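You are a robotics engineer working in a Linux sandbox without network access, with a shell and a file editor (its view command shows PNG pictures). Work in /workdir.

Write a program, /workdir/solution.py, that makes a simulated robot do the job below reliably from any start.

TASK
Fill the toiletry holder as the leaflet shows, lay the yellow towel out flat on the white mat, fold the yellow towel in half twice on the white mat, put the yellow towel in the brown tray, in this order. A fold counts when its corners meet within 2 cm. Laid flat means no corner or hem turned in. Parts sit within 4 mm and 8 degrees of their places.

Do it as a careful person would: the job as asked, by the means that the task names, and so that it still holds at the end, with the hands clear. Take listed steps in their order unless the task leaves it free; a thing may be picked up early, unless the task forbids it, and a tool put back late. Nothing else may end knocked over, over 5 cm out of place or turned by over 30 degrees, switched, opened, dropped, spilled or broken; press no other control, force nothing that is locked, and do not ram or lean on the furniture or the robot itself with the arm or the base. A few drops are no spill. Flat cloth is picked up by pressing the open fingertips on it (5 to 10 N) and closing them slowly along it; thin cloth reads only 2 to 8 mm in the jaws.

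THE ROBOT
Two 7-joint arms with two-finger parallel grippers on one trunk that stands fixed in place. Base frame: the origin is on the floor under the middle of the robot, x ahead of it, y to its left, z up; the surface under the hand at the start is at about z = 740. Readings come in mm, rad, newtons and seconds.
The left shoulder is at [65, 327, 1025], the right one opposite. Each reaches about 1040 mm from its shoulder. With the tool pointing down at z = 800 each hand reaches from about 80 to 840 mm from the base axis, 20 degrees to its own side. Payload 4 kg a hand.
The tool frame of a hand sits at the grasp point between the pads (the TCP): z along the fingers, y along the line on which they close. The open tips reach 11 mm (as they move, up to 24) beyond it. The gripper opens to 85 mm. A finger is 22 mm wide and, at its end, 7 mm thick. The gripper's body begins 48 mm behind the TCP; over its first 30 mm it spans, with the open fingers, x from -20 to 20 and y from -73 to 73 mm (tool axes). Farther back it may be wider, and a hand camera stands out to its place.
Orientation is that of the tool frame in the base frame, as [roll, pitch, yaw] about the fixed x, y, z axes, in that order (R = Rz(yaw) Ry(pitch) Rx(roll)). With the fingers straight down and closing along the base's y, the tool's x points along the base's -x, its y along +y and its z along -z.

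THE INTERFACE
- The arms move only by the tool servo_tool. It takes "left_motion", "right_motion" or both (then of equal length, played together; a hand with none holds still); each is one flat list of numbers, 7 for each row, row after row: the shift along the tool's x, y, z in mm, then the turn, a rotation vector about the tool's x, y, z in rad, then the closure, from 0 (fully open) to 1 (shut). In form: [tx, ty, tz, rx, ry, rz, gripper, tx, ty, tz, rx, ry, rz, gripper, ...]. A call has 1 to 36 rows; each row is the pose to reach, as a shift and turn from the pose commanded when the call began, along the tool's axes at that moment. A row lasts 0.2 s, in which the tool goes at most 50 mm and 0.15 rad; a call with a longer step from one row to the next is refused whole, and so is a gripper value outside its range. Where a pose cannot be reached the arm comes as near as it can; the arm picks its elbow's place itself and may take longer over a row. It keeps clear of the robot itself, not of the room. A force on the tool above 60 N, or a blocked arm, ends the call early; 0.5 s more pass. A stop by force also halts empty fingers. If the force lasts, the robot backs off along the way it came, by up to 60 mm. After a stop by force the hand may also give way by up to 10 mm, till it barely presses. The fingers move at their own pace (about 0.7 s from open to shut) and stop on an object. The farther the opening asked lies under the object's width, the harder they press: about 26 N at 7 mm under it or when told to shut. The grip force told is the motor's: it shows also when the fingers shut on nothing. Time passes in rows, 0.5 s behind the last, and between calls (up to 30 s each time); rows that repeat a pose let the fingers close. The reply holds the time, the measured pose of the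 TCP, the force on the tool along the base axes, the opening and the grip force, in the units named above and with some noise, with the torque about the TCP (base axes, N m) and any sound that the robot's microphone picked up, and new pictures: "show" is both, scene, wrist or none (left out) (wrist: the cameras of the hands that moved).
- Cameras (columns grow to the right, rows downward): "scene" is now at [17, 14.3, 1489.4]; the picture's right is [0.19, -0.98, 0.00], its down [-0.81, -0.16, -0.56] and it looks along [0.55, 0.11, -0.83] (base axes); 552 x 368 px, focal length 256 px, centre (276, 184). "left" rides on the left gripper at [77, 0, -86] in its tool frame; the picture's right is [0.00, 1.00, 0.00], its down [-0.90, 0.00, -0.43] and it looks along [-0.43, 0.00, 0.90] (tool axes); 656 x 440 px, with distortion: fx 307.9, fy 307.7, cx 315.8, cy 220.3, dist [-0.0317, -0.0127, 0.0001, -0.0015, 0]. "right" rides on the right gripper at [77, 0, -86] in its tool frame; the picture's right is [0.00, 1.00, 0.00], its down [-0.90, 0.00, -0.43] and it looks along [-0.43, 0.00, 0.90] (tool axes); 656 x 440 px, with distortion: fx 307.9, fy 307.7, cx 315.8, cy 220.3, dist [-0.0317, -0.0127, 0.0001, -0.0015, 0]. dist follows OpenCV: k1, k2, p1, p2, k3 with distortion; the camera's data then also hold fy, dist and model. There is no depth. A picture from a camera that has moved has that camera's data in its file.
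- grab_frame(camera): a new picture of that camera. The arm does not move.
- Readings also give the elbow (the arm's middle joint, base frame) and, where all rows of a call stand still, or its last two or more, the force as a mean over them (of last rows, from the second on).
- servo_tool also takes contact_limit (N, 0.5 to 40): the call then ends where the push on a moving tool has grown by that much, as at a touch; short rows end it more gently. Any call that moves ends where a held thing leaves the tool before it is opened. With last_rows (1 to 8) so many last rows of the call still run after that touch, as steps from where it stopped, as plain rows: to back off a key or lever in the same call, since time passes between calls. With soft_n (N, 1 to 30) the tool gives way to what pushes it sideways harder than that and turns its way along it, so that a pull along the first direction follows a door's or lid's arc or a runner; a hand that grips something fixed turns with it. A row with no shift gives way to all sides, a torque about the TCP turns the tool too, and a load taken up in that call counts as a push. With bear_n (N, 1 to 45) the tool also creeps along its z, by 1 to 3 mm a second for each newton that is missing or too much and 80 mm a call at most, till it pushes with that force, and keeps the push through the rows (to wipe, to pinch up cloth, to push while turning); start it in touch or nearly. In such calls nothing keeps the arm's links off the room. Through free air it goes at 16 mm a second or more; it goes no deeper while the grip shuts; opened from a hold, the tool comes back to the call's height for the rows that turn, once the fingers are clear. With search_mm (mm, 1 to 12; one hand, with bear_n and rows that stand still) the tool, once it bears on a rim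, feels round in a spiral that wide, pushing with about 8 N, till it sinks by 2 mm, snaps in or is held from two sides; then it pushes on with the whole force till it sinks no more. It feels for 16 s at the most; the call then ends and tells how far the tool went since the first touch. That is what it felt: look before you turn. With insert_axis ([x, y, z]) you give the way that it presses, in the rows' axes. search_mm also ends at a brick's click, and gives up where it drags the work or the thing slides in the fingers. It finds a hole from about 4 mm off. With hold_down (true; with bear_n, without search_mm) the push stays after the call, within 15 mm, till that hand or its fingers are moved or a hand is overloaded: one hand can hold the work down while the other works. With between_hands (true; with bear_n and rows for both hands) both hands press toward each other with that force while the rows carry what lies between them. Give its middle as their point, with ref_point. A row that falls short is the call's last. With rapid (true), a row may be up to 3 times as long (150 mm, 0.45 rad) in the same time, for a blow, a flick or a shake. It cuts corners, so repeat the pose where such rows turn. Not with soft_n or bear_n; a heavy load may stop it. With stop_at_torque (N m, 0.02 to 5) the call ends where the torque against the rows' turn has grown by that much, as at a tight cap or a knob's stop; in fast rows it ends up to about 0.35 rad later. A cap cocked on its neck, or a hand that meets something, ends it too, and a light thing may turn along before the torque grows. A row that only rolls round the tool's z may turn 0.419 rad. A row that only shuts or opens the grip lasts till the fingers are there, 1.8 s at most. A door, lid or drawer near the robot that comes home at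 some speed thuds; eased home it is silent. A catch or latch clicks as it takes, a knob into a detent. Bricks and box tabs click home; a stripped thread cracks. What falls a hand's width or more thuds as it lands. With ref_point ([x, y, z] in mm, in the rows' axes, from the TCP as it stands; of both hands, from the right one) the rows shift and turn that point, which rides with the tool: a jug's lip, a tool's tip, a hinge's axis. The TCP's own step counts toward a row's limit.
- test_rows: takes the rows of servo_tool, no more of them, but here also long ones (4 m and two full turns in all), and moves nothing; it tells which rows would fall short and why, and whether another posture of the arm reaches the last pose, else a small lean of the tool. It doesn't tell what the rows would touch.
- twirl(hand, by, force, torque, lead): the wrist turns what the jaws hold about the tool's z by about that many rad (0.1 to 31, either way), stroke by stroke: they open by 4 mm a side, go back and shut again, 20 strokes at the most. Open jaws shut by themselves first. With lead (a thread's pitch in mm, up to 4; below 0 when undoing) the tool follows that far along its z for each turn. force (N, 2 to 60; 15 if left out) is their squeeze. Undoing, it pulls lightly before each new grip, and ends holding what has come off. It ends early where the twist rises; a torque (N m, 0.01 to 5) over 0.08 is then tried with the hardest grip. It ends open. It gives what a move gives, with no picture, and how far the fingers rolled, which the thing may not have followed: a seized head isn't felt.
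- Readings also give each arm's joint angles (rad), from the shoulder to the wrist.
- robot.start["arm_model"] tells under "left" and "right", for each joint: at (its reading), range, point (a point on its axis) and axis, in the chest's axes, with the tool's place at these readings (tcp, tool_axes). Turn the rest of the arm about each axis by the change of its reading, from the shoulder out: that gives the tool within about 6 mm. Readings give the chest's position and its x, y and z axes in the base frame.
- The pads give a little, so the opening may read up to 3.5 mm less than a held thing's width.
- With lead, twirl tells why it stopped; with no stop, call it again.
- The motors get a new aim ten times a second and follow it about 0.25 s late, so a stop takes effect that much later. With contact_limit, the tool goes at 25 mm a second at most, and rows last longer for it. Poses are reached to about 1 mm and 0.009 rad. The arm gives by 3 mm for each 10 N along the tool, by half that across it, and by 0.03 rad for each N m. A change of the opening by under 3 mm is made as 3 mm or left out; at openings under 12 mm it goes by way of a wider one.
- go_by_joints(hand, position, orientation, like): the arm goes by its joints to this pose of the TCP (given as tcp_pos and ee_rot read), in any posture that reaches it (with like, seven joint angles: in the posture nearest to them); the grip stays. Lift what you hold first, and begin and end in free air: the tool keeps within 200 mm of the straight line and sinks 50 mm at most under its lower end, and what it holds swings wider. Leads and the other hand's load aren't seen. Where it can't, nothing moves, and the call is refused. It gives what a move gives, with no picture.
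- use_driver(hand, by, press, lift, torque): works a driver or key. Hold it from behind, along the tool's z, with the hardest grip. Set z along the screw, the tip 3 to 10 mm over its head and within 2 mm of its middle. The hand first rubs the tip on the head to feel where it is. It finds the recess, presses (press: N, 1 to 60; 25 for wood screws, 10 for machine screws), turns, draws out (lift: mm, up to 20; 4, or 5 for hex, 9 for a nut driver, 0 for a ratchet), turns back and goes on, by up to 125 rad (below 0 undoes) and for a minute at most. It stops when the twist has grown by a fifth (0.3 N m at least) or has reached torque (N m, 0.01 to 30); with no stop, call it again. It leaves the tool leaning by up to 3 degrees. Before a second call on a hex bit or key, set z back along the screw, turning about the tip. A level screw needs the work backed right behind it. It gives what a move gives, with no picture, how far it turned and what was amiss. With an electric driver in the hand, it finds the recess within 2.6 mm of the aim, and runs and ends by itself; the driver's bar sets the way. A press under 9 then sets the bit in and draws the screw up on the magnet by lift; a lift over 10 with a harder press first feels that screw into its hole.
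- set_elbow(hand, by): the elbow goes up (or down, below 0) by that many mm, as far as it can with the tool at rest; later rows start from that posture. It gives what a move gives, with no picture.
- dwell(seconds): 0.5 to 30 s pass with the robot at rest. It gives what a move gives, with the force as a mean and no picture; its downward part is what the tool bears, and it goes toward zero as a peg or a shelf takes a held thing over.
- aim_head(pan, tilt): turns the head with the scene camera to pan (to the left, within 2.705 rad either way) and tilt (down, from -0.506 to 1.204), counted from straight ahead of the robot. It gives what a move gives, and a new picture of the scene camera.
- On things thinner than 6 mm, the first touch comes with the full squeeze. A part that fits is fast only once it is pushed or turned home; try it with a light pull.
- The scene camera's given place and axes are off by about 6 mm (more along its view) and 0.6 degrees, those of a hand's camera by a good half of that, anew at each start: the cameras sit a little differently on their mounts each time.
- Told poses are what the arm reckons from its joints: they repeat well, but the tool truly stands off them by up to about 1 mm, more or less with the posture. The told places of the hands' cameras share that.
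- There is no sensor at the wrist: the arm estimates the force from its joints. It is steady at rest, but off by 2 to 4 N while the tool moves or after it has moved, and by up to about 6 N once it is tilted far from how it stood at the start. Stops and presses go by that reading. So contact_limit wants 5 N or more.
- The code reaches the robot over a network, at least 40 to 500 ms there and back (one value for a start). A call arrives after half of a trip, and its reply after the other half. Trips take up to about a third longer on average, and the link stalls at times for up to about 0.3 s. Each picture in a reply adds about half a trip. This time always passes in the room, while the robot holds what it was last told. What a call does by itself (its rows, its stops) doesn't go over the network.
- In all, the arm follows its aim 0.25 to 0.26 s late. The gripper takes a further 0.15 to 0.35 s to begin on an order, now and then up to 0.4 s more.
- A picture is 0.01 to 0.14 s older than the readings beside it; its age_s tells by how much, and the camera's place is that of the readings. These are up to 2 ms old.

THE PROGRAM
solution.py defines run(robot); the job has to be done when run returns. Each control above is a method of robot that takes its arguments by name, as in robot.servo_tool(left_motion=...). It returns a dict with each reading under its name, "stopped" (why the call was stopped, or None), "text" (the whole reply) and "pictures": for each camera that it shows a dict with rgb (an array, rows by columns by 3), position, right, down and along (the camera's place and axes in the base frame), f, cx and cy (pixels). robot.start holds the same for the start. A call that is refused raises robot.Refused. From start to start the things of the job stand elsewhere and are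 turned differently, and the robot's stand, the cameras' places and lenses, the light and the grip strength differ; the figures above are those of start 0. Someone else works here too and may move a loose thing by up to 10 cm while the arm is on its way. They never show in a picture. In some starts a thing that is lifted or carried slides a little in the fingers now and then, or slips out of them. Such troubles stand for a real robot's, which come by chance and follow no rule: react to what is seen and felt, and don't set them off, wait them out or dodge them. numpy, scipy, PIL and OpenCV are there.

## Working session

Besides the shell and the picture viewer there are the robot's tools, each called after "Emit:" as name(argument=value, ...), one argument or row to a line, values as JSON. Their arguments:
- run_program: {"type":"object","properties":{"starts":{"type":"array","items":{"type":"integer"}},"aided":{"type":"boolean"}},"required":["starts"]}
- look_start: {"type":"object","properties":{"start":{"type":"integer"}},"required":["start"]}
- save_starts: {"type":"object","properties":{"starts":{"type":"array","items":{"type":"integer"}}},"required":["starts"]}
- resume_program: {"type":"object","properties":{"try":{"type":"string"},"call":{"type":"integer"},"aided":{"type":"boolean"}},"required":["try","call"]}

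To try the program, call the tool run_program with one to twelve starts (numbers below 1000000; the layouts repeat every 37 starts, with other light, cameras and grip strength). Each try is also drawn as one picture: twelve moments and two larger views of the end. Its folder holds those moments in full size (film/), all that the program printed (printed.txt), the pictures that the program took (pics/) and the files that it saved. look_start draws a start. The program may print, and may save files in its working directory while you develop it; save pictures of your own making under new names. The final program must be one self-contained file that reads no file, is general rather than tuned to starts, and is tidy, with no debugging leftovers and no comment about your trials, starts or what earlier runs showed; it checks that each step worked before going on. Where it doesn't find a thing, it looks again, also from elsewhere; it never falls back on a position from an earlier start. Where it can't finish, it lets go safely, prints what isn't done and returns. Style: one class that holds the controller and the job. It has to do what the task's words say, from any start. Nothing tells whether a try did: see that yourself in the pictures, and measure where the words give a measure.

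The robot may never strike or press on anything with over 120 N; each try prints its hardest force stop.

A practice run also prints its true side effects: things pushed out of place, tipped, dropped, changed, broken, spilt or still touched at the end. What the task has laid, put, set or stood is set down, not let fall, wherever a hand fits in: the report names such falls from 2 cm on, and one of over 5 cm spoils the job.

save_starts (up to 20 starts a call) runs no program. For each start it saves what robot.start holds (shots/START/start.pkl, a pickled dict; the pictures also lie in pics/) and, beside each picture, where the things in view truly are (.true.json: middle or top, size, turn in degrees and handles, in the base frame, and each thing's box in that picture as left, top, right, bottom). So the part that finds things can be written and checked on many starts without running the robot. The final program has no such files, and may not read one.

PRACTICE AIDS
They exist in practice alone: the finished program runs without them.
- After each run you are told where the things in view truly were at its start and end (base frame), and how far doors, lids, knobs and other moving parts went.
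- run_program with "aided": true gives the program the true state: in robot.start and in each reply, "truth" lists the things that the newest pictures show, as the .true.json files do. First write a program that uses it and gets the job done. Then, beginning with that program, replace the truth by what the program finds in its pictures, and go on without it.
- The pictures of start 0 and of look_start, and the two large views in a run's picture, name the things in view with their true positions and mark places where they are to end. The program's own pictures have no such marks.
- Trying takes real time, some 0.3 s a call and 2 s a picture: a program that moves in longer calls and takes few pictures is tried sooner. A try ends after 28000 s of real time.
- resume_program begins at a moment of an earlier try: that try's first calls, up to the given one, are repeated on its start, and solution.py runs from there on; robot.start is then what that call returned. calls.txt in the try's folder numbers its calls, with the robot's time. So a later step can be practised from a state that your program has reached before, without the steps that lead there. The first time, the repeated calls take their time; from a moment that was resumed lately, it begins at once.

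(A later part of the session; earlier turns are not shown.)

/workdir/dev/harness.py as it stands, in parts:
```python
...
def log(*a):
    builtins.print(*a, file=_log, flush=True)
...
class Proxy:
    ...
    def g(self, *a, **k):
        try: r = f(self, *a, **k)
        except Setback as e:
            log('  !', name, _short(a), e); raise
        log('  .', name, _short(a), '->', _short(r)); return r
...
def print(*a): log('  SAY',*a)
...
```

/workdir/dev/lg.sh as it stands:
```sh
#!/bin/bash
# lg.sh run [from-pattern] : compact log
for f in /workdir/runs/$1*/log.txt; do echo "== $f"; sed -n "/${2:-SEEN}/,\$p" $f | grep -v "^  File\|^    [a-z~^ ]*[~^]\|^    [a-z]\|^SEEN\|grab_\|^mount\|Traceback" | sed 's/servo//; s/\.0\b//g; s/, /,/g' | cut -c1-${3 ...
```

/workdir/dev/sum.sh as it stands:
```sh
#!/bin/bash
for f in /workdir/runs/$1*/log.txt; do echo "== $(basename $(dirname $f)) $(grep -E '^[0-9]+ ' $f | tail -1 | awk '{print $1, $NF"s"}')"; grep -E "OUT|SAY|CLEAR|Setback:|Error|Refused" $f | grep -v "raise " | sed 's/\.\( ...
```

Emit:
run_program(
  starts=[0,25,6,27,33,31],
  aided=true,
)

```text
start 0: the program ran to its end; ended at 418 s after 192 calls; force stops 0; side effects: none; picture: runs/044_start0/film.png
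truly, at the start (base frame, mm): toiletry holder middle [435.0, 549.0, 754.0], turned -17.0 degrees; orange hair wash bottle middle [586.0, 602.0, 783.0], turned -42.0 degrees; green hair balm bottle middle [634.0, 525.0, 783.0], turned -119.0 degrees; blue shower gel bottle middle [673.0, 648.0, 783.0], turned 15.0 degrees; purple hand cream bottle middle [402.0, 429.0, 783.0], turned 156.0 degrees; red bath foam bottle middle [633.0, 399.0, 783.0], turned 165.0 degrees; pink soap bar middle [487.0, 404.0, 762.0], turned -100.0 degrees; yellow towel middle [440.0, -202.0, 752.0], its own corners [[359.0, -99.0, 743.0], [433.0, -375.0, 745.0], [514.0, -292.0, 743.0], [450.0, -35.0, 761.0]], 46% lying open; white mat top [530.0, 150.0, 742.0], turned -90.0 degrees; brown tray top [666.0, -171.0, 745.0], turned -71.0 degrees; brown tray middle [666.0, -171.0, 752.0], turned -71.0 degrees
truly, at the end (base frame, mm): toiletry holder middle [435.0, 549.0, 754.0], turned -17.0 degrees; orange hair wash bottle middle [392.0, 591.0, 791.0], turned -38.0 degrees; green hair balm bottle middle [443.0, 576.0, 791.0], turned -114.0 degrees; blue shower gel bottle middle [494.0, 560.0, 791.0], turned 18.0 degrees; purple hand cream bottle middle [375.0, 538.0, 791.0], turned 160.0 degrees; red bath foam bottle middle [427.0, 522.0, 791.0], turned 168.0 degrees; pink soap bar middle [479.0, 506.0, 770.0], turned 163.0 degrees; yellow towel middle [670.0, -176.0, 759.0], its own corners [[747.0, -226.0, 767.0], [747.0, -220.0, 748.0], [755.0, -222.0, 753.0], [761.0, -213.0, 756.0]], 26% lying open; white mat top [530.0, 150.0, 742.0], turned -90.0 degrees; brown tray top [666.0, -171.0, 745.0], turned -71.0 degrees; brown tray middle [666.0, -171.0, 752.0], turned -71.0 degrees

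start 25: the program ran to its end; ended at 440 s after 197 calls; force stops 0; side effects: none; picture: runs/044_start25/film.png
truly, at the start (base frame, mm): toiletry holder middle [467.0, 286.0, 756.0], turned -55.0 degrees; orange hair wash bottle middle [685.0, 411.0, 783.0], turned -23.0 degrees; green hair balm bottle middle [620.0, 370.0, 783.0], turned 24.0 degrees; blue shower gel bottle middle [672.0, 528.0, 783.0], turned -152.0 degrees; purple hand cream bottle middle [507.0, 582.0, 783.0], turned 168.0 degrees; red bath foam bottle middle [392.0, 459.0, 783.0], turned -158.0 degrees; pink soap bar middle [691.0, 326.0, 762.0], turned -5.0 degrees; yellow towel middle [423.0, -295.0, 752.0], its own corners [[344.0, -191.0, 743.0], [414.0, -468.0, 745.0], [495.0, -386.0, 743.0], [435.0, -128.0, 761.0]], 46% lying open; white mat top [530.0, 100.0, 742.0], turned -90.0 degrees; brown tray top [656.0, -237.0, 745.0], turned -96.0 degrees; toiletry leaflet middle [896.0, 245.0, 873.0], turned -108.0 degrees; brown tray middle [656.0, -237.0, 752.0], turned -96.0 degrees
truly, at the end (base frame, mm): toiletry holder middle [465.0, 328.0, 755.0], turned -53.0 degrees; orange hair wash bottle middle [455.0, 389.0, 792.0], turned -16.0 degrees; green hair balm bottle middle [487.0, 345.0, 792.0], turned 31.0 degrees; blue shower gel bottle middle [519.0, 302.0, 793.0], turned -147.0 degrees; purple hand cream bottle middle [411.0, 355.0, 792.0], turned 172.0 degrees; red bath foam bottle middle [443.0, 312.0, 793.0], turned -149.0 degrees; pink soap bar middle [473.0, 268.0, 773.0], turned -54.0 degrees; yellow towel middle [654.0, -241.0, 759.0], its own corners [[707.0, -318.0, 768.0], [705.0, -320.0, 748.0], [711.0, -318.0, 754.0], [724.0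, -308.0, 757.0]], 26% lying open; white mat top [530.0, 100.0, 742.0], turned -90.0 degrees; brown tray top [656.0, -237.0, 745.0], turned -96.0 degrees; brown tray middle [656.0, -237.0, 752.0], turned -96.0 degrees

start 6: the program ran to its end; ended at 399 s after 212 calls; force stops 0; side effects: none; picture: runs/044_start6/film.png
truly, at the start (base frame, mm): toiletry holder middle [611.0, 237.0, 756.0], turned 3.0 degrees; orange hair wash bottle middle [699.0, 360.0, 783.0], turned 160.0 degrees; green hair balm bottle middle [746.0, 241.0, 783.0], turned -79.0 degrees; blue shower gel bottle middle [489.0, 368.0, 783.0], turned 160.0 degrees; purple hand cream bottle middle [780.0, 343.0, 783.0], turned 81.0 degrees; red bath foam bottle middle [651.0, 437.0, 783.0], turned -149.0 degrees; pink soap bar middle [581.0, 429.0, 762.0], turned -167.0 degrees; yellow towel middle [532.0, -364.0, 752.0], its own corners [[448.0, -263.0, 743.0], [530.0, -537.0, 745.0], [608.0, -452.0, 743.0], [537.0, -197.0, 761.0]], 46% lying open; white mat top [630.0, 50.0, 742.0], turned -90.0 degrees; brown tray top [826.0, -282.0, 745.0], turned -105.0 degrees
truly, at the end (base frame, mm): toiletry holder middle [611.0, 277.0, 755.0], turned 4.0 degrees; orange hair wash bottle middle [556.0, 301.0, 792.0], turned 164.0 degrees; green hair balm bottle middle [610.0, 305.0, 792.0], turned -74.0 degrees; blue shower gel bottle middle [663.0, 309.0, 792.0], turned 165.0 degrees; purple hand cream bottle middle [559.0, 245.0, 793.0], turned 85.0 degrees; red bath foam bottle middle [613.0, 249.0, 793.0], turned -146.0 degrees; pink soap bar middle [668.0, 252.0, 772.0], turned -176.0 degrees; yellow towel middle [815.0, -280.0, 759.0], its own corners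 [[872.0, -364.0, 769.0], [853.0, -365.0, 748.0], [858.0, -362.0, 754.0], [876.0, -354.0, 755.0]], 26% lying open; white mat top [630.0, 50.0, 742.0], turned -90.0 degrees; brown tray top [826.0, -282.0, 745.0], turned -105.0 degrees; brown tray middle [826.0, -282.0, 752.0], turned -105.0 degrees

start 27: the program ran to its end; ended at 691 s after 299 calls; force stops 0; side effects: none; picture: runs/044_start27/film.png
truly, at the start (base frame, mm): toiletry holder middle [548.0, 262.0, 755.0], turned -68.0 degrees; orange hair wash bottle middle [706.0, 337.0, 783.0], turned 126.0 degrees; green hair balm bottle middle [728.0, 277.0, 783.0], turned -109.0 degrees; blue shower gel bottle middle [505.0, 415.0, 783.0], turned 109.0 degrees; purple hand cream bottle middle [899.0, 357.0, 783.0], turned 114.0 degrees; red bath foam bottle middle [678.0, 412.0, 783.0], turned 3.0 degrees; pink soap bar middle [721.0, 523.0, 762.0], turned -42.0 degrees; yellow towel middle [529.0, -331.0, 752.0], its own corners [[453.0, -225.0, 743.0], [515.0, -504.0, 745.0], [599.0, -424.0, 743.0], [546.0, -165.0, 761.0]], 45% lying open; white mat top [630.0, 50.0, 742.0], turned -90.0 degrees; brown tray top [763.0, -282.0, 745.0], turned -77.0 degrees; brown tray middle [763.0, -282.0, 752.0], turned -77.0 degrees
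truly, at the end (base frame, mm): toiletry holder middle [548.0, 315.0, 755.0], turned -72.0 degrees; orange hair wash bottle middle [558.0, 376.0, 791.0], turned 112.0 degrees; green hair balm bottle middle [574.0, 324.0, 792.0], turned -122.0 degrees; blue shower gel bottle middle [592.0, 272.0, 793.0], turned 92.0 degrees; purple hand cream bottle middle [504.0, 358.0, 792.0], turned 122.0 degrees; red bath foam bottle middle [521.0, 307.0, 792.0], turned -9.0 degrees; pink soap bar middle [538.0, 255.0, 772.0], turned -72.0 degrees; yellow towel middle [569.0, 30.0, 760.0], its own corners [[578.0, 72.0, 745.0], [671.0, 49.0, 745.0], [594.0, 6.0, 754.0], [567.0, -27.0, 750.0]], 26% lying open; white mat top [630.0, 50.0, 742.0], turned -90.0 degrees; brown tray top [763.0, -282.0, 745.0], turned -77.0 degrees; brown tray middle [763.0, -282.0, 752.0], turned -77.0 degrees
tion.py", line 1245, in tend_towel
    raise Setback("the towel is not done")
<run_path>.Setback: the towel is not done

start 33: the program ran to its end; ended at 562 s after 264 calls; force stops 0; side effects: none; picture: runs/044_start33/film.png
truly, at the start (base frame, mm): toiletry holder middle [409.0, 288.0, 754.0], turned -94.0 degrees; orange hair wash bottle middle [562.0, 294.0, 783.0], turned 34.0 degrees; green hair balm bottle middle [485.0, 421.0, 783.0], turned -43.0 degrees; blue shower gel bottle middle [509.0, 517.0, 783.0], turned 25.0 degrees; purple hand cream bottle middle [568.0, 204.0, 783.0], turned 77.0 degrees; red bath foam bottle middle [718.0, 211.0, 783.0], turned 83.0 degrees; pink soap bar middle [678.0, 437.0, 762.0], turned 101.0 degrees; yellow towel middle [430.0, -425.0, 752.0], its own corners [[345.0, -325.0, 743.0], [430.0, -598.0, 745.0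], [507.0, -512.0, 743.0], [433.0, -258.0, 761.0]], 46% lying open; white mat top [530.0, 0.0, 742.0], turned -90.0 degrees; brown tray top [676.0, -352.0, 745.0], turned -118.0 degrees; brown tray middle [676.0, -352.0, 752.0], turned -118.0 degrees
truly, at the end (base frame, mm): toiletry holder middle [409.0, 288.0, 754.0], turned -95.0 degrees; orange hair wash bottle middle [441.0, 339.0, 791.0], turned 39.0 degrees; green hair balm bottle middle [436.0, 286.0, 791.0], turned -32.0 degrees; blue shower gel bottle middle [432.0, 232.0, 791.0], turned 31.0 degrees; purple hand cream bottle middle [386.0, 344.0, 791.0], turned 80.0 degrees; red bath foam bottle middle [382.0, 290.0, 791.0], turned 51.0 degrees; pink soap bar middle [376.0, 235.0, 770.0], turned 85.0 degrees; yellow towel middle [505.0, 143.0, 759.0], its own corners [[580.0, 49.0, 751.0], [395.0, 127.0, 745.0], [423.0, 181.0, 746.0], [469.0, 46.0, 747.0]], 32% lying open; white mat top [530.0, 0.0, 742.0], turned -90.0 degrees; brown tray top [676.0, -352.0, 745.0], turned -118.0 degrees; toiletry leaflet middle [909.0, 136.0, 873.0], turned -106.0 degrees
tion.py", line 1245, in tend_towel
    raise Setback("the towel is not done")
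<run_path>.Setback: the towel is not done

start 31: the program ran to its end; ended at 384 s after 192 calls; force stops 0; side effects: none; picture: runs/044_start31/film.png
truly, at the start (base frame, mm): toiletry holder middle [421.0, 450.0, 754.0], turned 88.0 degrees; orange hair wash bottle middle [652.0, 483.0, 783.0], turned 30.0 degrees; green hair balm bottle middle [447.0, 311.0, 783.0], turned 169.0 degrees; blue shower gel bottle middle [588.0, 315.0, 783.0], turned 78.0 degrees; purple hand cream bottle middle [518.0, 296.0, 783.0], turned -21.0 degrees; red bath foam bottle middle [535.0, 473.0, 783.0], turned 136.0 degrees; pink soap bar middle [693.0, 332.0, 762.0], turned -28.0 degrees; yellow towel middle [422.0, -315.0, 752.0], its own corners [[344.0, -210.0, 743.0], [410.0, -488.0, 745.0], [493.0, -408.0, 743.0], [437.0, -148.0, 761.0]], 46% lying open; white mat top [530.0, 50.0, 742.0], turned -90.0 degrees; brown tray top [760.0, -255.0, 745.0], turned -81.0 degrees
truly, at the end (base frame, mm): toiletry holder middle [421.0, 450.0, 754.0], turned 88.0 degrees; orange hair wash bottle middle [391.0, 397.0, 791.0], turned 40.0 degrees; green hair balm bottle middle [393.0, 451.0, 791.0], turned 159.0 degrees; blue shower gel bottle middle [394.0, 505.0, 791.0], turned 86.0 degrees; purple hand cream bottle middle [447.0, 396.0, 791.0], turned -30.0 degrees; red bath foam bottle middle [449.0, 449.0, 791.0], turned 145.0 degrees; pink soap bar middle [449.0, 503.0, 770.0], turned -92.0 degrees; yellow towel middle [760.0, -259.0, 760.0], its own corners [[832.0, -319.0, 768.0], [828.0, -324.0, 748.0], [836.0, -321.0, 754.0], [843.0, -307.0, 758.0]], 26% lying open; white mat top [530.0, 50.0, 742.0], turned -90.0 degrees; brown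 tray top [760.0, -255.0, 745.0], turned -81.0 degrees; brown tray middle [760.0, -255.0, 752.0], turned -81.0 degrees
```

```bash
cd /workdir && dev/sum.sh 044
```

```text
== 044_start0 192 932s
 CLEAR from 115 room 322
 CLEARED room 322 {[433 547.5 754.6] yaw -17.3 tilt 0.3 score 0.86 support 0.88}
 OUT from 126 area 0.43 box [164 330] fill 0.67 rel [ -91 -350] hems [162 277 135 261] tips [ 6 28 17 4 28 12 21] folds None gaps [111,116,248,265,286,340] open 0.46
 OUT from 140 area 0.95 box [291 296] fill 0.93 rel [5 5] hems [282 292 283 281] tips [3 6 5 5] folds 0 gaps [279,282,282,292,400,403] open 1.0
 OUT from 157 area 0.50 box [298 149] fill 0.95 rel [ 10 -65] hems [297 147 294 146] tips [3 9 4 5] folds 1 gaps [5,8,280,285,287,292] open 0.52
 OUT from 174 area 0.26 box [153 152] fill 0.93 rel [ 76 -58] hems [148 144 138 151] tips [10 9 17 20] folds 2 gaps [4,5,6,11,14,16] open 0.26
 OUT from 190 area 0.26 box [154 156] fill 0.91 rel [ 142 -324] hems [146 147 138 150] tips [30 31 10 23 14 33] folds 2 gaps [6,8,9,11,16,19] open 0.26
== 044_start25 197 992s
 CLEAR from 113 room 87
 CLEARED room 130 {[464.6 329 755.6] yaw -53.5 tilt 0.9 score 0.87 support 0.80}
 OUT from 131 area 0.43 box [159 340] fill 0.67 rel [ -92 -390] hems [160 277 94 297] tips [ 5 27 15 9 31 12 22] folds None gaps [111,115,247,265,286,341] open 0.46
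 OUT from 145 area 0.94 box [291 297] fill 0.91 rel [ 6 -8] hems [285 293 282 276] tips [ 3 5 63 6 9] folds 0 gaps [274,282,284,292,397,403] open 0.97
 OUT from 162 area 0.50 box [300 151] fill 0.94 rel [ 11 -75] hems [297 145 291 146] tips [ 4 9 12 11] folds 1 gaps [4,13,281,284,290,293] open 0.52
 OUT from 179 area 0.26 box [154 152] fill 0.93 rel [ 81 -70] hems [150 140 140 151] tips [33 15 5 15 19] folds 2 gaps [3,5,7,17,21,24] open 0.27
 OUT from 195 area 0.26 box [156 159] fill 0.88 rel [ 130 -335] hems [156 145 134 145] tips [15 12 6 15 22] folds 2 gaps [3,4,6,16,20,22] open 0.26
== 044_start27 299 1657s
 SAY Trying again: a move ended early: stopped in row 4 (left hand): the held thing left the tool; the commanded pose is now the measured one.
 SAY Trying again: the soap does not go in.
 CLEAR from 153 room 126
 CLEARED room 168 {[548.8 314.4 754.6] yaw -72.6 tilt 0.4 score 0.64 support 0.77}
 OUT from 171 area 0.43 box [164 328] fill 0.67 rel [-101 -378] hems [163 275 135 261] tips [ 5 26 16 8 29 12 21] folds None gaps [111,116,247,264,286,340] open 0.45
 SAY Trying again: the towel has not come along: None.
 OUT from 186 area 0.41 box [276 179] fill 0.69 rel [ -3 -94] hems [274 110 271 65] tips [ 4 1 37 32 7] folds None gaps [102,112,193,208,277,288] open 0.43
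 SAY Trying again: the towel has not come along: stopped in row 11 (right hand): the held thing left the tool; the commanded pose is now the measured one.
 OUT from 203 area 0.28 box [189 172] fill 0.73 rel [-78 -14] hems [119 167 165 147] tips [34 9 29 31] folds None gaps [85,108,109,154,169,175] open 0.29
 OUT from 220 area 0.63 box [289 234] fill 0.78 rel [ -2 -22] hems [220 191 292 242] tips [ 6 13 4 13 35] folds None gaps [159,189,244,291,301,310] open 0.66
 OUT from 235 area 0.96 box [291 305] fill 0.92 rel [ -9 -19] hems [277 293 281 290] tips [5 3 7 5] folds 0 gaps [277,279,290,291,392,412] open 1.0
 OUT from 252 area 0.51 box [300 155] fill 0.93 rel [ -8 -113] hems [282 152 298 147] tips [10 8 3 10] folds 1 gaps [7,21,275,280,282,287] open 0.54
 SAY Trying again: the towel has not come along: stopped in row 16 (left hand): the arm was blocked (hand on the other arm); the commanded pose is now the measured one.
 OUT from 266 area 0.27 box [146 215] fill 0.74 rel [48 8] hems [140 195 113 133] tips [12 33 8 6] folds None gaps [44,62,81,83,96,124] open 0.28
 SAY Trying again: the towel has not come along: stopped in row 9 (left hand): the held thing left the tool; the commanded pose is now the measured one.
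 OUT from 282 area 0.21 box [152 157] fill 0.74 rel [114 -74] hems [124 120 94 142] tips [25 39 38 15 35] folds None gaps [30,31,56,90,114,124] open 0.22
<run_path>.Setback: the towel is not done
== 044_start31 192 902s
 CLEAR from 113 room 312
 CLEARED room 312 {[420.2 450.6 754.3] yaw 88.1 tilt 0.2 score 0.87 support 0.89}
 OUT from 126 area 0.43 box [164 329] fill 0.67 rel [-108 -366] hems [162 275 134 262] tips [ 5 28 16 9 29 11 22] folds None gaps [112,115,248,266,286,341] open 0.46
 OUT from 140 area 0.95 box [293 297] fill 0.92 rel [8 6] hems [284 293 283 283] tips [2 5 3 8] folds 0 gaps [280,282,283,292,397,407] open 0.98
 OUT from 157 area 0.51 box [300 150] fill 0.95 rel [ 11 -62] hems [295 148 293 146] tips [ 3 8 11 8] folds 1 gaps [3,10,282,285,289,292] open 0.52
 OUT from 174 area 0.26 box [152 152] fill 0.95 rel [ 80 -55] hems [140 147 140 150] tips [25 6 19 16] folds 2 gaps [2,9,9,10,17,19] open 0.26
 OUT from 190 area 0.26 box [150 158] fill 0.92 rel [ 235 -307] hems [139 157 137 141] tips [17 18 36 23 17 24] folds 2 gaps [4,6,9,16,16,23] open 0.26
== 044_start33 264 1393s
 SAY Trying again: a move ended early: stopped in row 5 (left hand): the held thing left the tool; the commanded pose is now the measured one.
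 CLEAR from 126 room 193
 CLEARED room 193 {[409.2 287.5 754.1] yaw -94.5 tilt 0.1 score 0.72 support 0.91}
 OUT from 137 area 0.43 box [164 330] fill 0.67 rel [-100 -431] hems [163 275 136 262] tips [ 6 28 19 6 33 10 24] folds None gaps [111,115,247,265,286,340] open 0.46
 SAY Trying again: the towel has not come along: stopped in row 3 (right hand): the held thing left the tool; the commanded pose is now the measured one.
 OUT from 152 area 0.43 box [164 316] fill 0.69 rel [-103 -424] hems [165 266 128 263] tips [ 8 22 15 27 27 8 20] folds None gaps [104,117,245,252,290,333] open 0.46
 SAY Trying again: the towel has not come along: stopped in row 6 (right hand): the held thing left the tool; the commanded pose is now the measured one.
 OUT from 166 area 0.41 box [166 318] fill 0.65 rel [ -70 -355] hems [159 238 118 267] tips [21 32 20 17 8 28] folds None gaps [58,144,174,217,266,286] open 0.43
 OUT from 183 area 0.78 box [279 304] fill 0.77 rel [-46 22] hems [270 287 278 216] tips [ 4 4 21 9] folds None gaps [162,261,270,276,285,412] open 0.81
 SAY Trying again: the towel has not come along: out of reach.
 OUT from 199 area 0.41 box [309 127] fill 0.88 rel [-29 -71] hems [294 113 287 114] tips [ 4 3 14 29 27] folds None gaps [83,114,279,283,288,315] open 0.44
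 SAY Trying again: the towel has not come along: stopped in row 7 (right hand): the held thing left the tool; the commanded pose is now the measured one.
 OUT from 215 area 0.24 box [154 178] fill 0.73 rel [-96 -47] hems [144 113 128 179] tips [ 4 2 9 44 41 9] folds None gaps [108,115,116,133,157,209] open 0.25
 OUT from 232 area 0.71 box [277 294] fill 0.73 rel [-50 -37] hems [115 288 273 335] tips [ 3 8 10 36] folds None gaps [156,182,227,275,288,398] open 0.74
 SAY Trying again: the towel has not come along: out of reach.
 OUT from 248 area 0.47 box [311 145] fill 0.87 rel [ 0 52] hems [282 143 298 110] tips [ 3 29 17 20 6] folds 1 gaps [90,107,272,276,280,316] open 0.49
 SAY Trying again: the towel has not come along: stopped in row 6 (right hand): the held thing left the tool; the commanded pose is now the measured one.
<run_path>.Setback: the towel is not done
== 044_start6 212 911s
 CLEAR from 126 room 123
 CLEARED room 164 {[611.6 276.6 755.7] yaw 4.2 tilt 1.5 score 0.72 support 0.90}
 OUT from 144 area 0.43 box [164 330] fill 0.67 rel [-101 -417] hems [161 276 135 262] tips [ 5 27 17 8 30 12 24] folds None gaps [111,115,248,265,286,340] open 0.46
 OUT from 160 area 0.96 box [295 298] fill 0.92 rel [-2 0] hems [285 293 286 284] tips [2 6 4 7] folds 0 gaps [282,284,285,292,401,407] open 1.0
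 OUT from 177 area 0.51 box [304 149] fill 0.95 rel [ 8 -82] hems [299 145 297 148] tips [7 7 7 8] folds 1 gaps [9,10,279,286,289,296] open 0.53
 OUT from 194 area 0.27 box [158 159] fill 0.91 rel [ 76 -89] hems [152 152 144 151] tips [11 6 18 20] folds 2 gaps [4,8,20,22,28,30] open 0.28
 OUT from 210 area 0.26 box [155 160] fill 0.89 rel [ 185 -329] hems [157 159 139 140] tips [ 6 6 20 12] folds 2 gaps [6,11,14,19,20,25] open 0.26
```

```bash
cd /workdir && sed -i 's#sed -n "/${2:-SEEN}/,\\$p"#sed -n "/${2:-CLEARED}/,\\$p"#' dev/lg.sh && dev/lg.sh 044_start33 "OUT from 137" 200 | grep -v "^  \. " | sed 's/the held thing left the tool.*one/LEFT/; s/; the commanded.*//' | head -75
```

```text
== /workdir/runs/044_start33/log.txt
  OUT from 137 area 0.43 box [164. 330.] fill 0.67 rel [-100. -431.] hems [163. 275. 136. 262.] tips [ 6. 28. 19.  6. 33. 10. 24.] folds None gaps [111,115,247,265,286,340] open 0.46
142   l n23 p[451.5,-279.8,836.5] F[0.1,-0.6,0.5] w40 g0.1 | r n23 p[365.1,-354.1,838] F[-0.4,-0.2,-0.2] w39.1 g0.1  245.5 410
145   l n3 p[453.1,-281.1,792.8] F[0.2,0.5,1.2] w40 g0.2 | r n3 p[365,-355,791.1] F[-0.9,0.2,0.1] w39.1 g0  246.9 415
      TOWEL [[345,-325,743],[430,-598,745],[507,-512,743],[433,-258,761]] 0.46 773
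146  {'contact_limit': 7} l n7 p[451.3,-281,772.2] F[-1.2,0.7,3.1] w40 g0.1 | r n7 p[365.8,-355.4,770.7] F[-0.5,0.8,2.6] w39.1 g0.1 row 7 (right hand): the force on the tool changed by as muc 249 423
      TOWEL [[345,-329,743],[430,-598,745],[507,-512,743],[432,-258,743]] 0.46 774
147  {'bear_n': 8} l n14 p[451.2,-283.5,770.2] F[-0.8,2.5,7.9] w6.5 g8.1 | r n14 p[367.1,-355.2,768.6] F[-0.6,-1.6,7.9] w2.4 g29  258 467
      TOWEL [[349,-312,743],[425,-587,745],[505,-508,743],[434,-275,744]] 0.43 772
148   l n3 p[451.2,-283.5,770.2] F[-0.8,2.6,7.9] w6.5 g7.8 | r n3 p[367.1,-355.2,768.6] F[-0.5,-1.5,7.9] w2.4 g29.3  259.2 473
149   l n21 p[450.8,-281.3,840.2] F[-0.9,-0.5,-0.5] w6 g8.2 | r n21 p[366.5,-355.7,844.6] F[-0.2,-0.3,0.1] w0 g23.4 row 3 (right hand): the held thing left the tool; the comma 260.4 480
      TOWEL [[342,-310,743],[426,-587,745],[500,-496,743],[431,-277,807]] 0.43 830
  SAY Trying again: the towel has not come along: stopped in row 3 (right hand): LEFT.
150  {'contact_limit': 8} l n8 p[450.6,-281,778.2] F[-0.5,0.5,1.5] w6 g8.1  263.7 491
      TOWEL [[342,-310,743],[426,-587,745],[500,-496,743],[431,-275,749]] 0.44 772
151   l n4 p[450.6,-281.1,777.8] F[-0.6,0.2,1.1] w49.6 g0.1 | r n4 p[366.6,-355.6,844.5] F[0.1,-0.1,-0.1] w50.4 g0  266.1 498
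      TOWEL [[341,-310,743],[426,-587,745],[500,-496,743],[428,-254,748]] 0.46 772
152   l n6 p[450,-279.6,949] F[-0.6,0.9,0.8] w49.6 g0.1 | r n6 p[366.4,-355.3,948.6] F[-0.6,-0.5,-0.2] w49.9 g0.1  267.9 500
      TOWEL [[341,-310,743],[426,-587,745],[500,-496,743],[429,-254,753]] 0.46 772
153   l n20 p[430,479.7,1052.6] F[-0.6,-0.9,0.1] w49.6 g0  272.4 504
154   r n6 p[368.7,-428.3,1099.8] F[-0.4,-0.6,-1.4] w85.2 g0.1  274.2 506
  OUT from 152 area 0.43 box [164. 316.] fill 0.69 rel [-103. -424.] hems [165. 266. 128. 263.] tips [ 8. 22. 15. 27. 27.  8. 20.] folds None gaps [104,117,245,252,290,333] open 0.46
156   l n23 p[451.3,-273.7,836] F[-0.8,1,0.2] w40.8 g0 | r n23 p[362.8,-338.5,838.6] F[0.9,0.4,-0.2] w40.4 g0  279.8 512
159   l n3 p[451.2,-274.6,791.4] F[-0.3,0.7,0.1] w40.8 g0.1 | r n3 p[362.2,-337.5,791] F[1.4,0,-0.4] w40.4 g0  281.2 515
160  {'contact_limit': 7} l n6 p[451.8,-274.9,773.7] F[-1.7,-0.3,2.3] w36.8 g0.5 | r n6 p[362.8,-337.9,771.2] F[-0.4,-1.2,2.7] w40.4 g0 row 6 (left hand): touch 283.1 519
      TOWEL [[340,-311,743],[426,-587,745],[500,-496,743],[430,-256,746]] 0.46 773
161  {'bear_n': 8} l n14 p[451.4,-278,771.3] F[0,1.7,7.9] w7.9 g12.6 | r n14 p[365.1,-338.7,769.7] F[0.8,-2.6,8.1] w4 g7.8  292.1 560
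      TOWEL [[341,-292,743],[417,-574,746],[500,-495,743],[433,-270,746]] 0.45 774
162   l n3 p[451.5,-278,771.3] F[0.1,1.7,7.9] w7.9 g12.1 | r n3 p[365.1,-338.7,769.7] F[0.7,-2.5,8] w4 g8.3  293.2 567
163   l n21 p[471.3,-263.4,932] F[-0.7,0.3,-0.3] w7.2 g9.8 | r n21 p[340.8,-351,933.8] F[1.6,0.9,-0.6] w0 g23.5 row 6 (right hand): the held thing left the tool; the comma 295.2 577
      TOWEL [[367,-232,743],[410,-517,746],[502,-399,743],[456,-258,898]] 0.39 919
  SAY Trying again: the towel has not come along: stopped in row 6 (right hand): LEFT.
164  {'contact_limit': 8} l n17 p[473.2,-263.9,790.1] F[0.1,1.7,4.5] w7.2 g9.9 row 17 (left hand): the force on the tool changed by as muc 302.2 605
      TOWEL [[367,-231,743],[409,-514,751],[500,-403,743],[458,-258,761]] 0.42 780
165   l n4 p[472.8,-263.7,788] F[0.7,-0.3,1.2] w49.6 g0.1 | r n4 p[340.7,-350.9,933.8] F[1.5,0.7,-0.8] w50.4 g0  304.4 612
      TOWEL [[367,-231,743],[409,-514,752],[500,-403,743],[455,-244,758]] 0.41 783
166   l n5 p[472.9,-264.3,948.2] F[0.3,0.3,-0.5] w49.6 g0 | r n5 p[341.3,-351.3,949.1] F[-0.7,0.1,-0.9] w50.4 g0.1  305.9 616
      TOWEL [[367,-231,743],[409,-514,751],[500,-403,743],[422,-248,748]] 0.43 798
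167   l n20 p[431.1,480,1052.4] F[-0.9,-0.4,-0.1] w49.6 g0  310.5 620
168   r n6 p[365.3,-422.1,1100.2] F[0.2,-0.6,-0.8] w84.8 g0  312.3 622
170   r n3 p[399.7,-351.2,1099.3] F[0.4,-0.3,-0.1] w84.8 g0  313.8 624
  OUT from 166 area 0.41 box [166. 318.] fill 0.65 rel [ -70. -355.] hems [159. 238. 118. 267.] tips [21. 32. 20. 17.  8. 28.] folds None gaps [58,144,174,217,266,286] open 0.43
172   l n22 p[489.3,-247.2,836.7] F[0.4,0.6,0.1] w39.6 g0 | r n22 p[380.6,-257.8,838.7] F[0.3,0,-0.2] w40 g0  319.3 632
175   l n3 p[489.8,-248,791.5] F[-1.5,0.5,0.4] w39.6 g0.1 | r n3 p[383,-258.9,791.7] F[0,-0.8,0.6] w40 g0  320.7 636
      TOWEL [[367,-231,743],[409,-514,751],[500,-403,743],[422,-248,748]] 0.43 797
176  {'contact_limit': 7} l n6 p[489.1,-248.8,774.4] F[-0.3,-1,2.4] w39.6 g0.1 | r n6 p[383.4,-258.7,771.7] F[0.3,-0.5,-0.5] w40 g0.2 row 6 (left hand): touch 322.4 641
      TOWEL [[367,-231,743],[409,-514,751],[499,-403,743],[421,-247,748]] 0.44 783
177  {'bear_n': 8} l n14 p[488.3,-252.5,771] F[-0.2,0.8,8.5] w8.4 g18.2 | r n14 p[385.8,-258.1,768.3] F[-0.1,0.4,7.9] w5.2 g6.7  334 702
      TOWEL [[373,-249,741],[394,-501,748],[498,-404,743],[418,-249,750]] 0.42 783
178   l n3 p[488.3,-252.5,771] F[-0.2,0.8,8.4] w8.4 g18.2 | r n3 p[385.8,-258.1,768.3] F[0.2,0.7,7.7] w5.2 g6.7  335.2 708
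179   l n25 p[586.9,86.1,1056.9] F[-0.1,-0.5,-0.7] w3.6 g5.2 | r n25 p[587.7,-103.5,1058.5] F[0.8,-1.2,0] w5.2 g5.8  340.9 738
      TOWEL [[587,-127,1023],[581,-87,788],[630,112,841],[550,12,986]] 0.24 1047
180  {'contact_limit': 6} l n12 p[586.7,122.2,1062.7] F[1.6,-3.4,-1.4] w3.6 g5.1 | r n12 p[585.9,-140.9,1064.4] F[0.5,3,-0.7] w5.2 g6.1 row 12 (right hand): the force on the tool changed by as mu 344.
      TOWEL [[583,-162,1029],[578,-80,817],[625,155,848],[569,13,1042]] 0.18 1057
181   l n19 p[428.6,120.8,799] F[-1,-3.3,0.4] w3.6 g5.5 | r n19 p[428,-139.8,798.5] F[0.7,2,-1.2] w5.2 g6.1  348.6 770
      TOWEL [[419,-162,762],[634,-82,745],[585,198,746],[406,12,781]] 0.7 794
182   l n4 p[443.1,119.4,773.3] F[-3.1,-1.2,5.7] w4 g5.8 | r n4 p[444.5,-138.3,773.9] F[-2.6,0.2,7.5] w5.2 g6.6  349.9 777
      TOWEL [[429,-158,745],[634,-82,745],[587,198,743],[413,16,757]] 0.69 773
183   l n11 p[412.9,119.8,922.1] F[-0.2,-0.2,-0.1] w49.9 g0.1 | r n11 p[412.8,-138.4,920.9] F[-0.2,0.7,-2.5] w50.4 g0.1  352.7 788
      TOWEL [[374,-153,746],[634,-82,745],[588,199,745],[389,8,750]] 0.81 767
184   r n28 p[432.7,-479.5,1054.2] F[0.5,0.1,-1.5] w50.4 g0.1  358.9 797
185   l n15 p[462.8,-9.3,1099.2] F[0.2,-0.1,0.4] w84.8 g0.1  362.5 802
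187   l n3 p[423.2,24.1,1099.7] F[0.1,-0.2,0.5] w84.8 g0.1  364 805
  OUT from 183 area 0.78 box [279. 304.] fill 0.77 rel [-46.  22.] hems [270. 287. 278. 216.] tips [ 4.  4. 21.  9.] folds None gaps [162,261,270,276,285,412] open 0.81
189   l n19 p[379.1,-122,839.7] F[-0.3,0.3,0.1] w39.6 g0 | r n19 p[615.9,-55.2,839.6] F[0.8,-0.8,-2.3] w41.5 g0.1  368.7 813
192   l n3 p[380.3,-122.4,792.1] F[-0.1,-0.9,0.7] w39.6 g0.1 | r n3 p[617.5,-55.5,791.4] F[-0.7,-0.8,-0.6] w41.5 g0.1  370.1 817
193  {'contact_limit': 7} l n6 p[380.4,-123,768.6] F[0.7,0.1,2.2] w39.6 g0.6 | r n6 p[617.7,-55.7,769.1] F[0.4,-0.1,0.6] w39.6 g0.2  372.7 824
      TOWEL [[373,-153,743],[633,-81,744],[588,199,745],[389,8,750]] 0.81 767
194  {'bear_n': 8} l n14 p[380.9,-123.3,769.8] F[-1.5,1.9,8.2] w4 g28.9 | r n14 p[619.1,-54.8,769.2] F[1.9,0.6,8.1] w4 g29  378.2 841
      TOWEL [[371,-136,743],[633,-64,743],[585,189,749],[385,-10,750]] 0.79 765
195   l n3 p[380.9,-123.3,769.8] F[-1.5,1.9,8.2] w4 g28.8 | r n3 p[619.1,-54.8,769.2] F[1.9,0.4,8] w4 g29.3  379.4 845
196   l n24 p[383.4,-120.3,966.6] F[-1.3,0.1,0.1] w4 g28.5 | r n24 p[615.3,-55.7,977.9] F[1.3,-0.5,-1.4] w4 g29  383.7 860
    > left hand out of reach,approached as far as the arm can: row 7 (row 7: the arm would meet the other arm; short by 12 mm and 0 rad)
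      TOWEL [[373,-129,928],[627,-58,938],[619,38,745],[354,-78,749]] 0.34 966
  SAY Trying again: the towel has not come along: out of reach.
```

```bash
cd /workdir && for s in 0 25 6 27 31 33; do echo "start $s: $(grep -o 'w[0-9.]* g[0-9.]*' runs/044_start$s/log.txt | awk '{w=substr($1,2)+0; g=substr($2,2)+0; if (g>5 && w<12) print int(g)}' | sort -n | uniq -c | sort -rn | head -4 | awk '{printf "%sN x%s, ",$2,$1}')"; done; grep -n "left the tool" runs/0[2-4]*/log.txt | grep -v "SAY\|!" | grep -v bear_n | cut -c1-210
```

```text
start 0: 25N x10, 23N x4, 5N x3, 7N x2, 
start 25: 36N x8, 35N x8, 34N x4, 31N x2, 
start 6: 41N x7, 40N x7, 34N x4, 12N x3, 
start 27: 40N x15, 41N x13, 11N x7, 10N x6, 
start 31: 38N x8, 9N x4, 39N x4, 12N x3, 
start 33: 28N x18, 29N x10, 6N x6, 5N x5, 
runs/029_start27/log.txt:195:64 servo  l n14 p[869.2, 353.3, 946.5] F[-3.0, 0.6, -0.8] w12.8 g0.1 row 4 (left hand): the held thing left the tool; the comman 145.1 208
runs/044_start27/log.txt:60:20 servo  l n8 p[682.3, 334.1, 949.9] F[-0.9, 2.3, 1.3] w13.2 g0.1 row 4 (left hand): the held thing left the tool; the comman 64.6 94
runs/044_start27/log.txt:462:182 servo {'contact_limit': 6} l n14 p[680.1, 142.5, 1060.7] F[-0.2, -0.5, 0.3] w0.0 g15.8 | r n14 p[678.8, -71.4, 1057.3] F[-1.3, 2.1, -0.9] w4.0 g40.7 row 4 (left hand): the held 
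runs/044_start27/log.txt:490:200 servo  l n17 p[538.2, 55.3, 1014.3] F[-1.0, 0.9, -0.6] w4.4 g41.0 | r n17 p[533.4, -133.8, 1012.0] F[-1.3, 2.0, 0.5] w0.0 g32.9 row 11 (right hand): the held thing left the tool
runs/044_start27/log.txt:623:279 servo  l n21 p[590.1, 29.1, 976.2] F[0.3, 1.1, 0.5] w0.0 g32.9 | r n21 p[754.3, -57.7, 973.2] F[-0.3, 1.8, -1.4] w7.2 g32.7 row 9 (left hand): the held thing left the tool; the 
runs/044_start33/log.txt:219:88 servo  l n13 p[670.9, 223.6, 947.7] F[-0.4, 0.6, -1.3] w12.8 g0.0 row 5 (left hand): the held thing left the tool; the comman 153.6 262
runs/044_start33/log.txt:364:149 servo  l n21 p[450.8, -281.3, 840.2] F[-0.9, -0.5, -0.5] w6.0 g8.2 | r n21 p[366.5, -355.7, 844.6] F[-0.2, -0.3, 0.1] w0.0 g23.4 row 3 (right hand): the held thing left the tool
runs/044_start33/log.txt:386:163 servo  l n21 p[471.3, -263.4, 932.0] F[-0.7, 0.3, -0.3] w7.2 g9.8 | r n21 p[340.8, -351.0, 933.8] F[1.6, 0.9, -0.6] w0.0 g23.5 row 6 (right hand): the held thing left the tool; 
runs/044_start33/log.txt:461:212 servo  l n17 p[372.9, -37.0, 947.6] F[0.4, 0.6, -0.1] w7.6 g21.6 | r n17 p[432.1, -193.8, 947.6] F[-0.2, 0.3, -1.9] w0.0 g23.5 row 7 (right hand): the held thing left the tool; 
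runs/044_start33/log.txt:538:261 servo  l n17 p[482.7, 199.0, 942.1] F[1.0, -0.2, -0.5] w7.9 g23.5 | r n17 p[381.8, 69.7, 940.6] F[0.1, -1.0, -0.4] w0.0 g23.5 row 6 (right hand): the held thing left the tool; t
```

```bash
cd /workdir && python3 - <<'E'
import re,glob
for f in sorted(glob.glob('runs/044*/log.txt'))+sorted(glob.glob('runs/032*/log.txt')):
    L=[l for l in open(f) if re.match(r'\d+ servo',l)]; print(f)
    for i,l in enumerate(L):
        if "'bear_n': 8" in l:
            wg=lambda l:' '.join('%s/%s'%m for m in re.findall(r'w([\d.]+) g([\d.]+)',l))
            t=lambda l:float(l.split()[-2])
            print('  ',l.split()[0],'dt %.1f'%(t(l)-t(L[i-1])),'|',wg(l),'|',wg(L[i+2]),'|',wg(L[i+3]),'LEFT' if 'held thing' in L[i+2]+L[i+3] else '')
E
```

```text
runs/044_start0/log.txt
   134 dt 9.9 | 8.7/26.0 7.5/11.5 | 8.1/25.0 5.2/5.2 | 8.1/25.2 5.2/5.3 
   149 dt 8.6 | 6.4/7.7 6.4/8.6 | 4.3/25.6 4.3/25.7 | 4.3/26.0 4.3/25.6 
   166 dt 10.0 | 11.3/25.5 7.5/10.4 | 10.4/23.1 4.3/25.8 | 10.4/23.2 4.3/25.9 
   183 dt 6.4 | 18.8/26.1 | 17.7/24.2 | 17.1/23.9 
runs/044_start25/log.txt
   139 dt 9.0 | 8.0/36.3 6.6/14.4 | 7.7/34.0 3.8/36.1 | 7.7/34.2 3.8/36.2 
   154 dt 11.8 | 4.5/35.7 3.8/36.0 | 3.8/35.6 3.8/35.7 | 3.8/35.8 3.8/35.8 
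   171 dt 10.2 | 8.0/34.5 5.9/13.6 | 7.7/33.6 3.8/35.3 | 7.7/31.9 3.8/35.1 
   188 dt 6.9 | 18.9/34.1 | 18.5/31.6 | 17.8/30.2 
runs/044_start27/log.txt
   179 dt 9.2 | 7.6/20.8 6.0/21.4 | 4.4/8.1 4.0/41.3 | 0.0/15.8 4.0/40.7 LEFT
   198 dt 8.6 | 8.4/18.8 7.6/19.0 | 4.4/41.0 0.0/32.9 | 4.4/41.0 LEFT
   214 dt 10.1 | 4.4/40.9 4.8/8.5 | 4.0/40.4 2.0/40.7 | 4.0/41.3 2.4/41.8 
   229 dt 10.0 | 4.8/12.2 4.8/11.8 | 4.4/11.0 4.8/10.8 | 4.4/11.1 4.8/11.2 
   244 dt 9.5 | 5.2/6.2 4.0/40.9 | 4.8/4.7 4.0/41.1 | 4.8/4.6 4.0/41.0 
   261 dt 8.9 | 7.2/29.5 6.0/15.7 | 5.2/40.8 4.0/41.2 | 5.2/41.0 4.0/40.8 
   277 dt 10.8 | 5.2/11.3 8.4/37.0 | 0.0/32.9 7.2/32.7 | 7.2/32.6 LEFT
   293 dt 9.0 | 10.4/37.2 6.8/19.0 | 7.2/24.2 4.0/41.1 | 7.2/23.7 4.0/40.5 
runs/044_start31/log.txt
   134 dt 8.6 | 6.0/12.2 6.8/17.8 | 4.4/38.7 4.8/9.8 | 4.4/39.2 4.8/9.5 
   149 dt 13.7 | 6.0/11.0 4.0/38.6 | 4.0/39.3 4.0/38.7 | 4.0/39.0 4.0/39.0 
   166 dt 8.6 | 8.0/36.9 6.4/12.9 | 8.0/36.5 4.4/38.7 | 7.6/35.7 4.4/38.9 
   183 dt 6.5 | 19.2/39.1 | 18.4/38.8 | 18.4/37.2 
runs/044_start33/log.txt
   147 dt 9.0 | 6.5/8.1 2.4/29.0 | 6.0/8.2 0.0/23.4 | 6.0/8.1 LEFT
   161 dt 9.0 | 7.9/12.6 4.0/7.8 | 7.2/9.8 0.0/23.5 | 7.2/9.9 LEFT
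   177 dt 11.6 | 8.4/18.2 5.2/6.7 | 3.6/5.2 5.2/5.8 | 3.6/5.1 5.2/6.1 
   194 dt 5.5 | 4.0/28.9 4.0/29.0 | 4.0/28.5 4.0/29.0 | 4.0/28.8 4.0/29.2 
   210 dt 5.2 | 8.4/24.9 7.6/16.9 | 7.6/21.6 0.0/23.5 | 7.6/22.1 LEFT
   226 dt 8.6 | 4.3/28.5 6.5/9.4 | 3.6/28.8 2.9/28.2 | 3.6/28.6 2.9/28.9 
   243 dt 7.4 | 4.0/29.2 4.3/28.8 | 4.0/29.0 4.0/28.4 | 4.0/28.8 4.0/28.7 
   259 dt 8.6 | 9.2/26.3 6.5/6.7 | 7.9/23.5 0.0/23.5 | 7.9/22.0 LEFT
runs/044_start6/log.txt
   154 dt 8.6 | 4.8/41.3 6.4/20.8 | 4.4/40.7 4.4/11.8 | 4.4/41.2 4.4/12.3 
   169 dt 5.5 | 4.4/41.0 4.4/40.8 | 4.0/40.8 4.0/40.5 | 4.0/41.1 4.0/41.0 
   186 dt 5.7 | 9.2/35.5 6.8/35.5 | 9.2/34.6 6.0/32.7 | 9.2/34.5 6.0/32.5 
   203 dt 8.3 | 17.6/39.8 | 17.6/39.5 | 16.8/37.1 
runs/032_start0/log.txt
   30 dt 5.3 | 9.3/26.5 8.7/14.4 | 8.1/23.9 5.2/5.3 | 8.1/24.1 5.2/5.7 
   45 dt 8.7 | 4.3/26.1 5.2/6.0 | 4.1/25.2 5.2/5.5 | 4.1/26.1 5.2/6.0 
runs/032_start29/log.txt
   28 dt 8.7 | 4.3/44.7 4.3/44.4 | 3.7/44.6 3.7/44.6 | 3.7/44.7 3.1/44.7 
   43 dt 8.9 | 4.7/10.4 5.3/9.6 | 4.7/9.4 4.7/8.0 | 4.7/9.3 4.7/9.0 
runs/032_start5/log.txt
   28 dt 10.2 | 6.5/10.4 6.8/8.9 | 4.7/23.0 4.0/22.7 | 4.7/22.7 4.0/23.0 
   43 dt 11.7 | 4.3/22.8 4.3/22.8 | 4.0/23.1 4.3/23.0 | 4.0/22.8 4.3/22.8 
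```

```bash
cd /workdir && cat dev/slides.py; python3 dev/slides.py runs/044_start27 runs/044_start33 runs/044_start0 2>&1 | head -40; sed -n 50,75p runs/044_start27/log.txt | grep -v "^  \. " | cut -c1-200
```

```text
import re,sys,numpy as np
for f in sys.argv[1:]:
    out=[];cur=None;p=None;w=85
    for l in open(f):
        m=re.match(r'(\d+) servo .*? l n\d+ p\[(.*?)\] F.*? w([\d.]+) g([\d.]+)',l)
        if m:
            p=np.array(eval(m.group(2)));w=float(m.group(3));g=float(m.group(4))
            if not(g>8 and 15<w<34): cur=None
            elif cur is None: cur=[];out.append((m.group(1),cur))
        m=re.match(r'\s+TRUE (\w+) .*?\[(.*?)\] (\S+) (\S+)',l)
        if m and cur is not None and m.group(1)!='toiletry':
            d=np.linalg.norm(np.array(eval(m.group(2)))-p)
            if d<75: cur.append((m.group(1),d,int(m.group(4))))
    print(f.split('/')[1],' '.join('%s:%s%.0f..%.0f/t%d'%(n,c[0][0][0],min(x[1] for x in c),max(x[1] for x in c),max(x[2] for x in c)) for n,c in out if c))
Traceback (most recent call last):
  File "/workdir/dev/slides.py", line 4, in <module>
    for l in open(f):
             ~~~~^^^
IsADirectoryError: [Errno 21] Is a directory: 'runs/044_start27'
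14 servo  l n4 p[706.7, 336.7, 874.2] F[-0.3, 1.3, 1.4] w42.4 g0.0  56.9 81
15 grab_ {'camera': 'left'}   None 82
16 servo {'contact_limit': 8} l n5 p[706.7, 335.9, 853.5] F[0.4, 0.0, 1.3] w42.4 g0.1  59.0 85
17 servo {'contact_limit': 8} l n7 p[706.3, 336.0, 832.4] F[-0.4, 0.8, -0.1] w42.4 g0.0  61.1 87
18 servo  l n3 p[706.3, 336.0, 832.6] F[-0.6, 0.8, 0.2] w23.6 g37.3  62.9 90
19 grab_ {'camera': 'left'}   None 91
20 servo  l n8 p[682.3, 334.1, 949.9] F[-0.9, 2.3, 1.3] w13.2 g0.1 row 4 (left hand): the held thing left the tool; the comman 64.6 94
      TRUE orange hair wash bottle [715.0, 337.0, 783.0] 124.0 0
  ! insert [] a move ended early: stopped in row 4 (left hand): the held thing left the tool; the commanded pose is now the measured one
  SAY Trying again: a move ended early: stopped in row 4 (left hand): the held thing left the tool; the commanded pose is now the measured one.
21 servo  l n3 p[682.3, 334.1, 949.7] F[-0.7, 2.6, 0.8] w42.4 g0.0  66.2 96
22 servo  l n2 p[682.3, 334.1, 949.8] F[-0.7, 2.6, 0.8] w42.4 g0.1  67.2 98
23 servo  l n5 p[548.8, 258.9, 993.9] F[0.2, 0.4, 0.9] w42.4 g0.2  68.9 100
24 grab_ {'camera': 'left'}   None 101
25 servo  l n7 p[706.5, 318.8, 922.9] F[0.2, 0.3, 0.3] w42.4 g0.0  71.5 104
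26 grab_ {'camera': 'left'}   None 105
```

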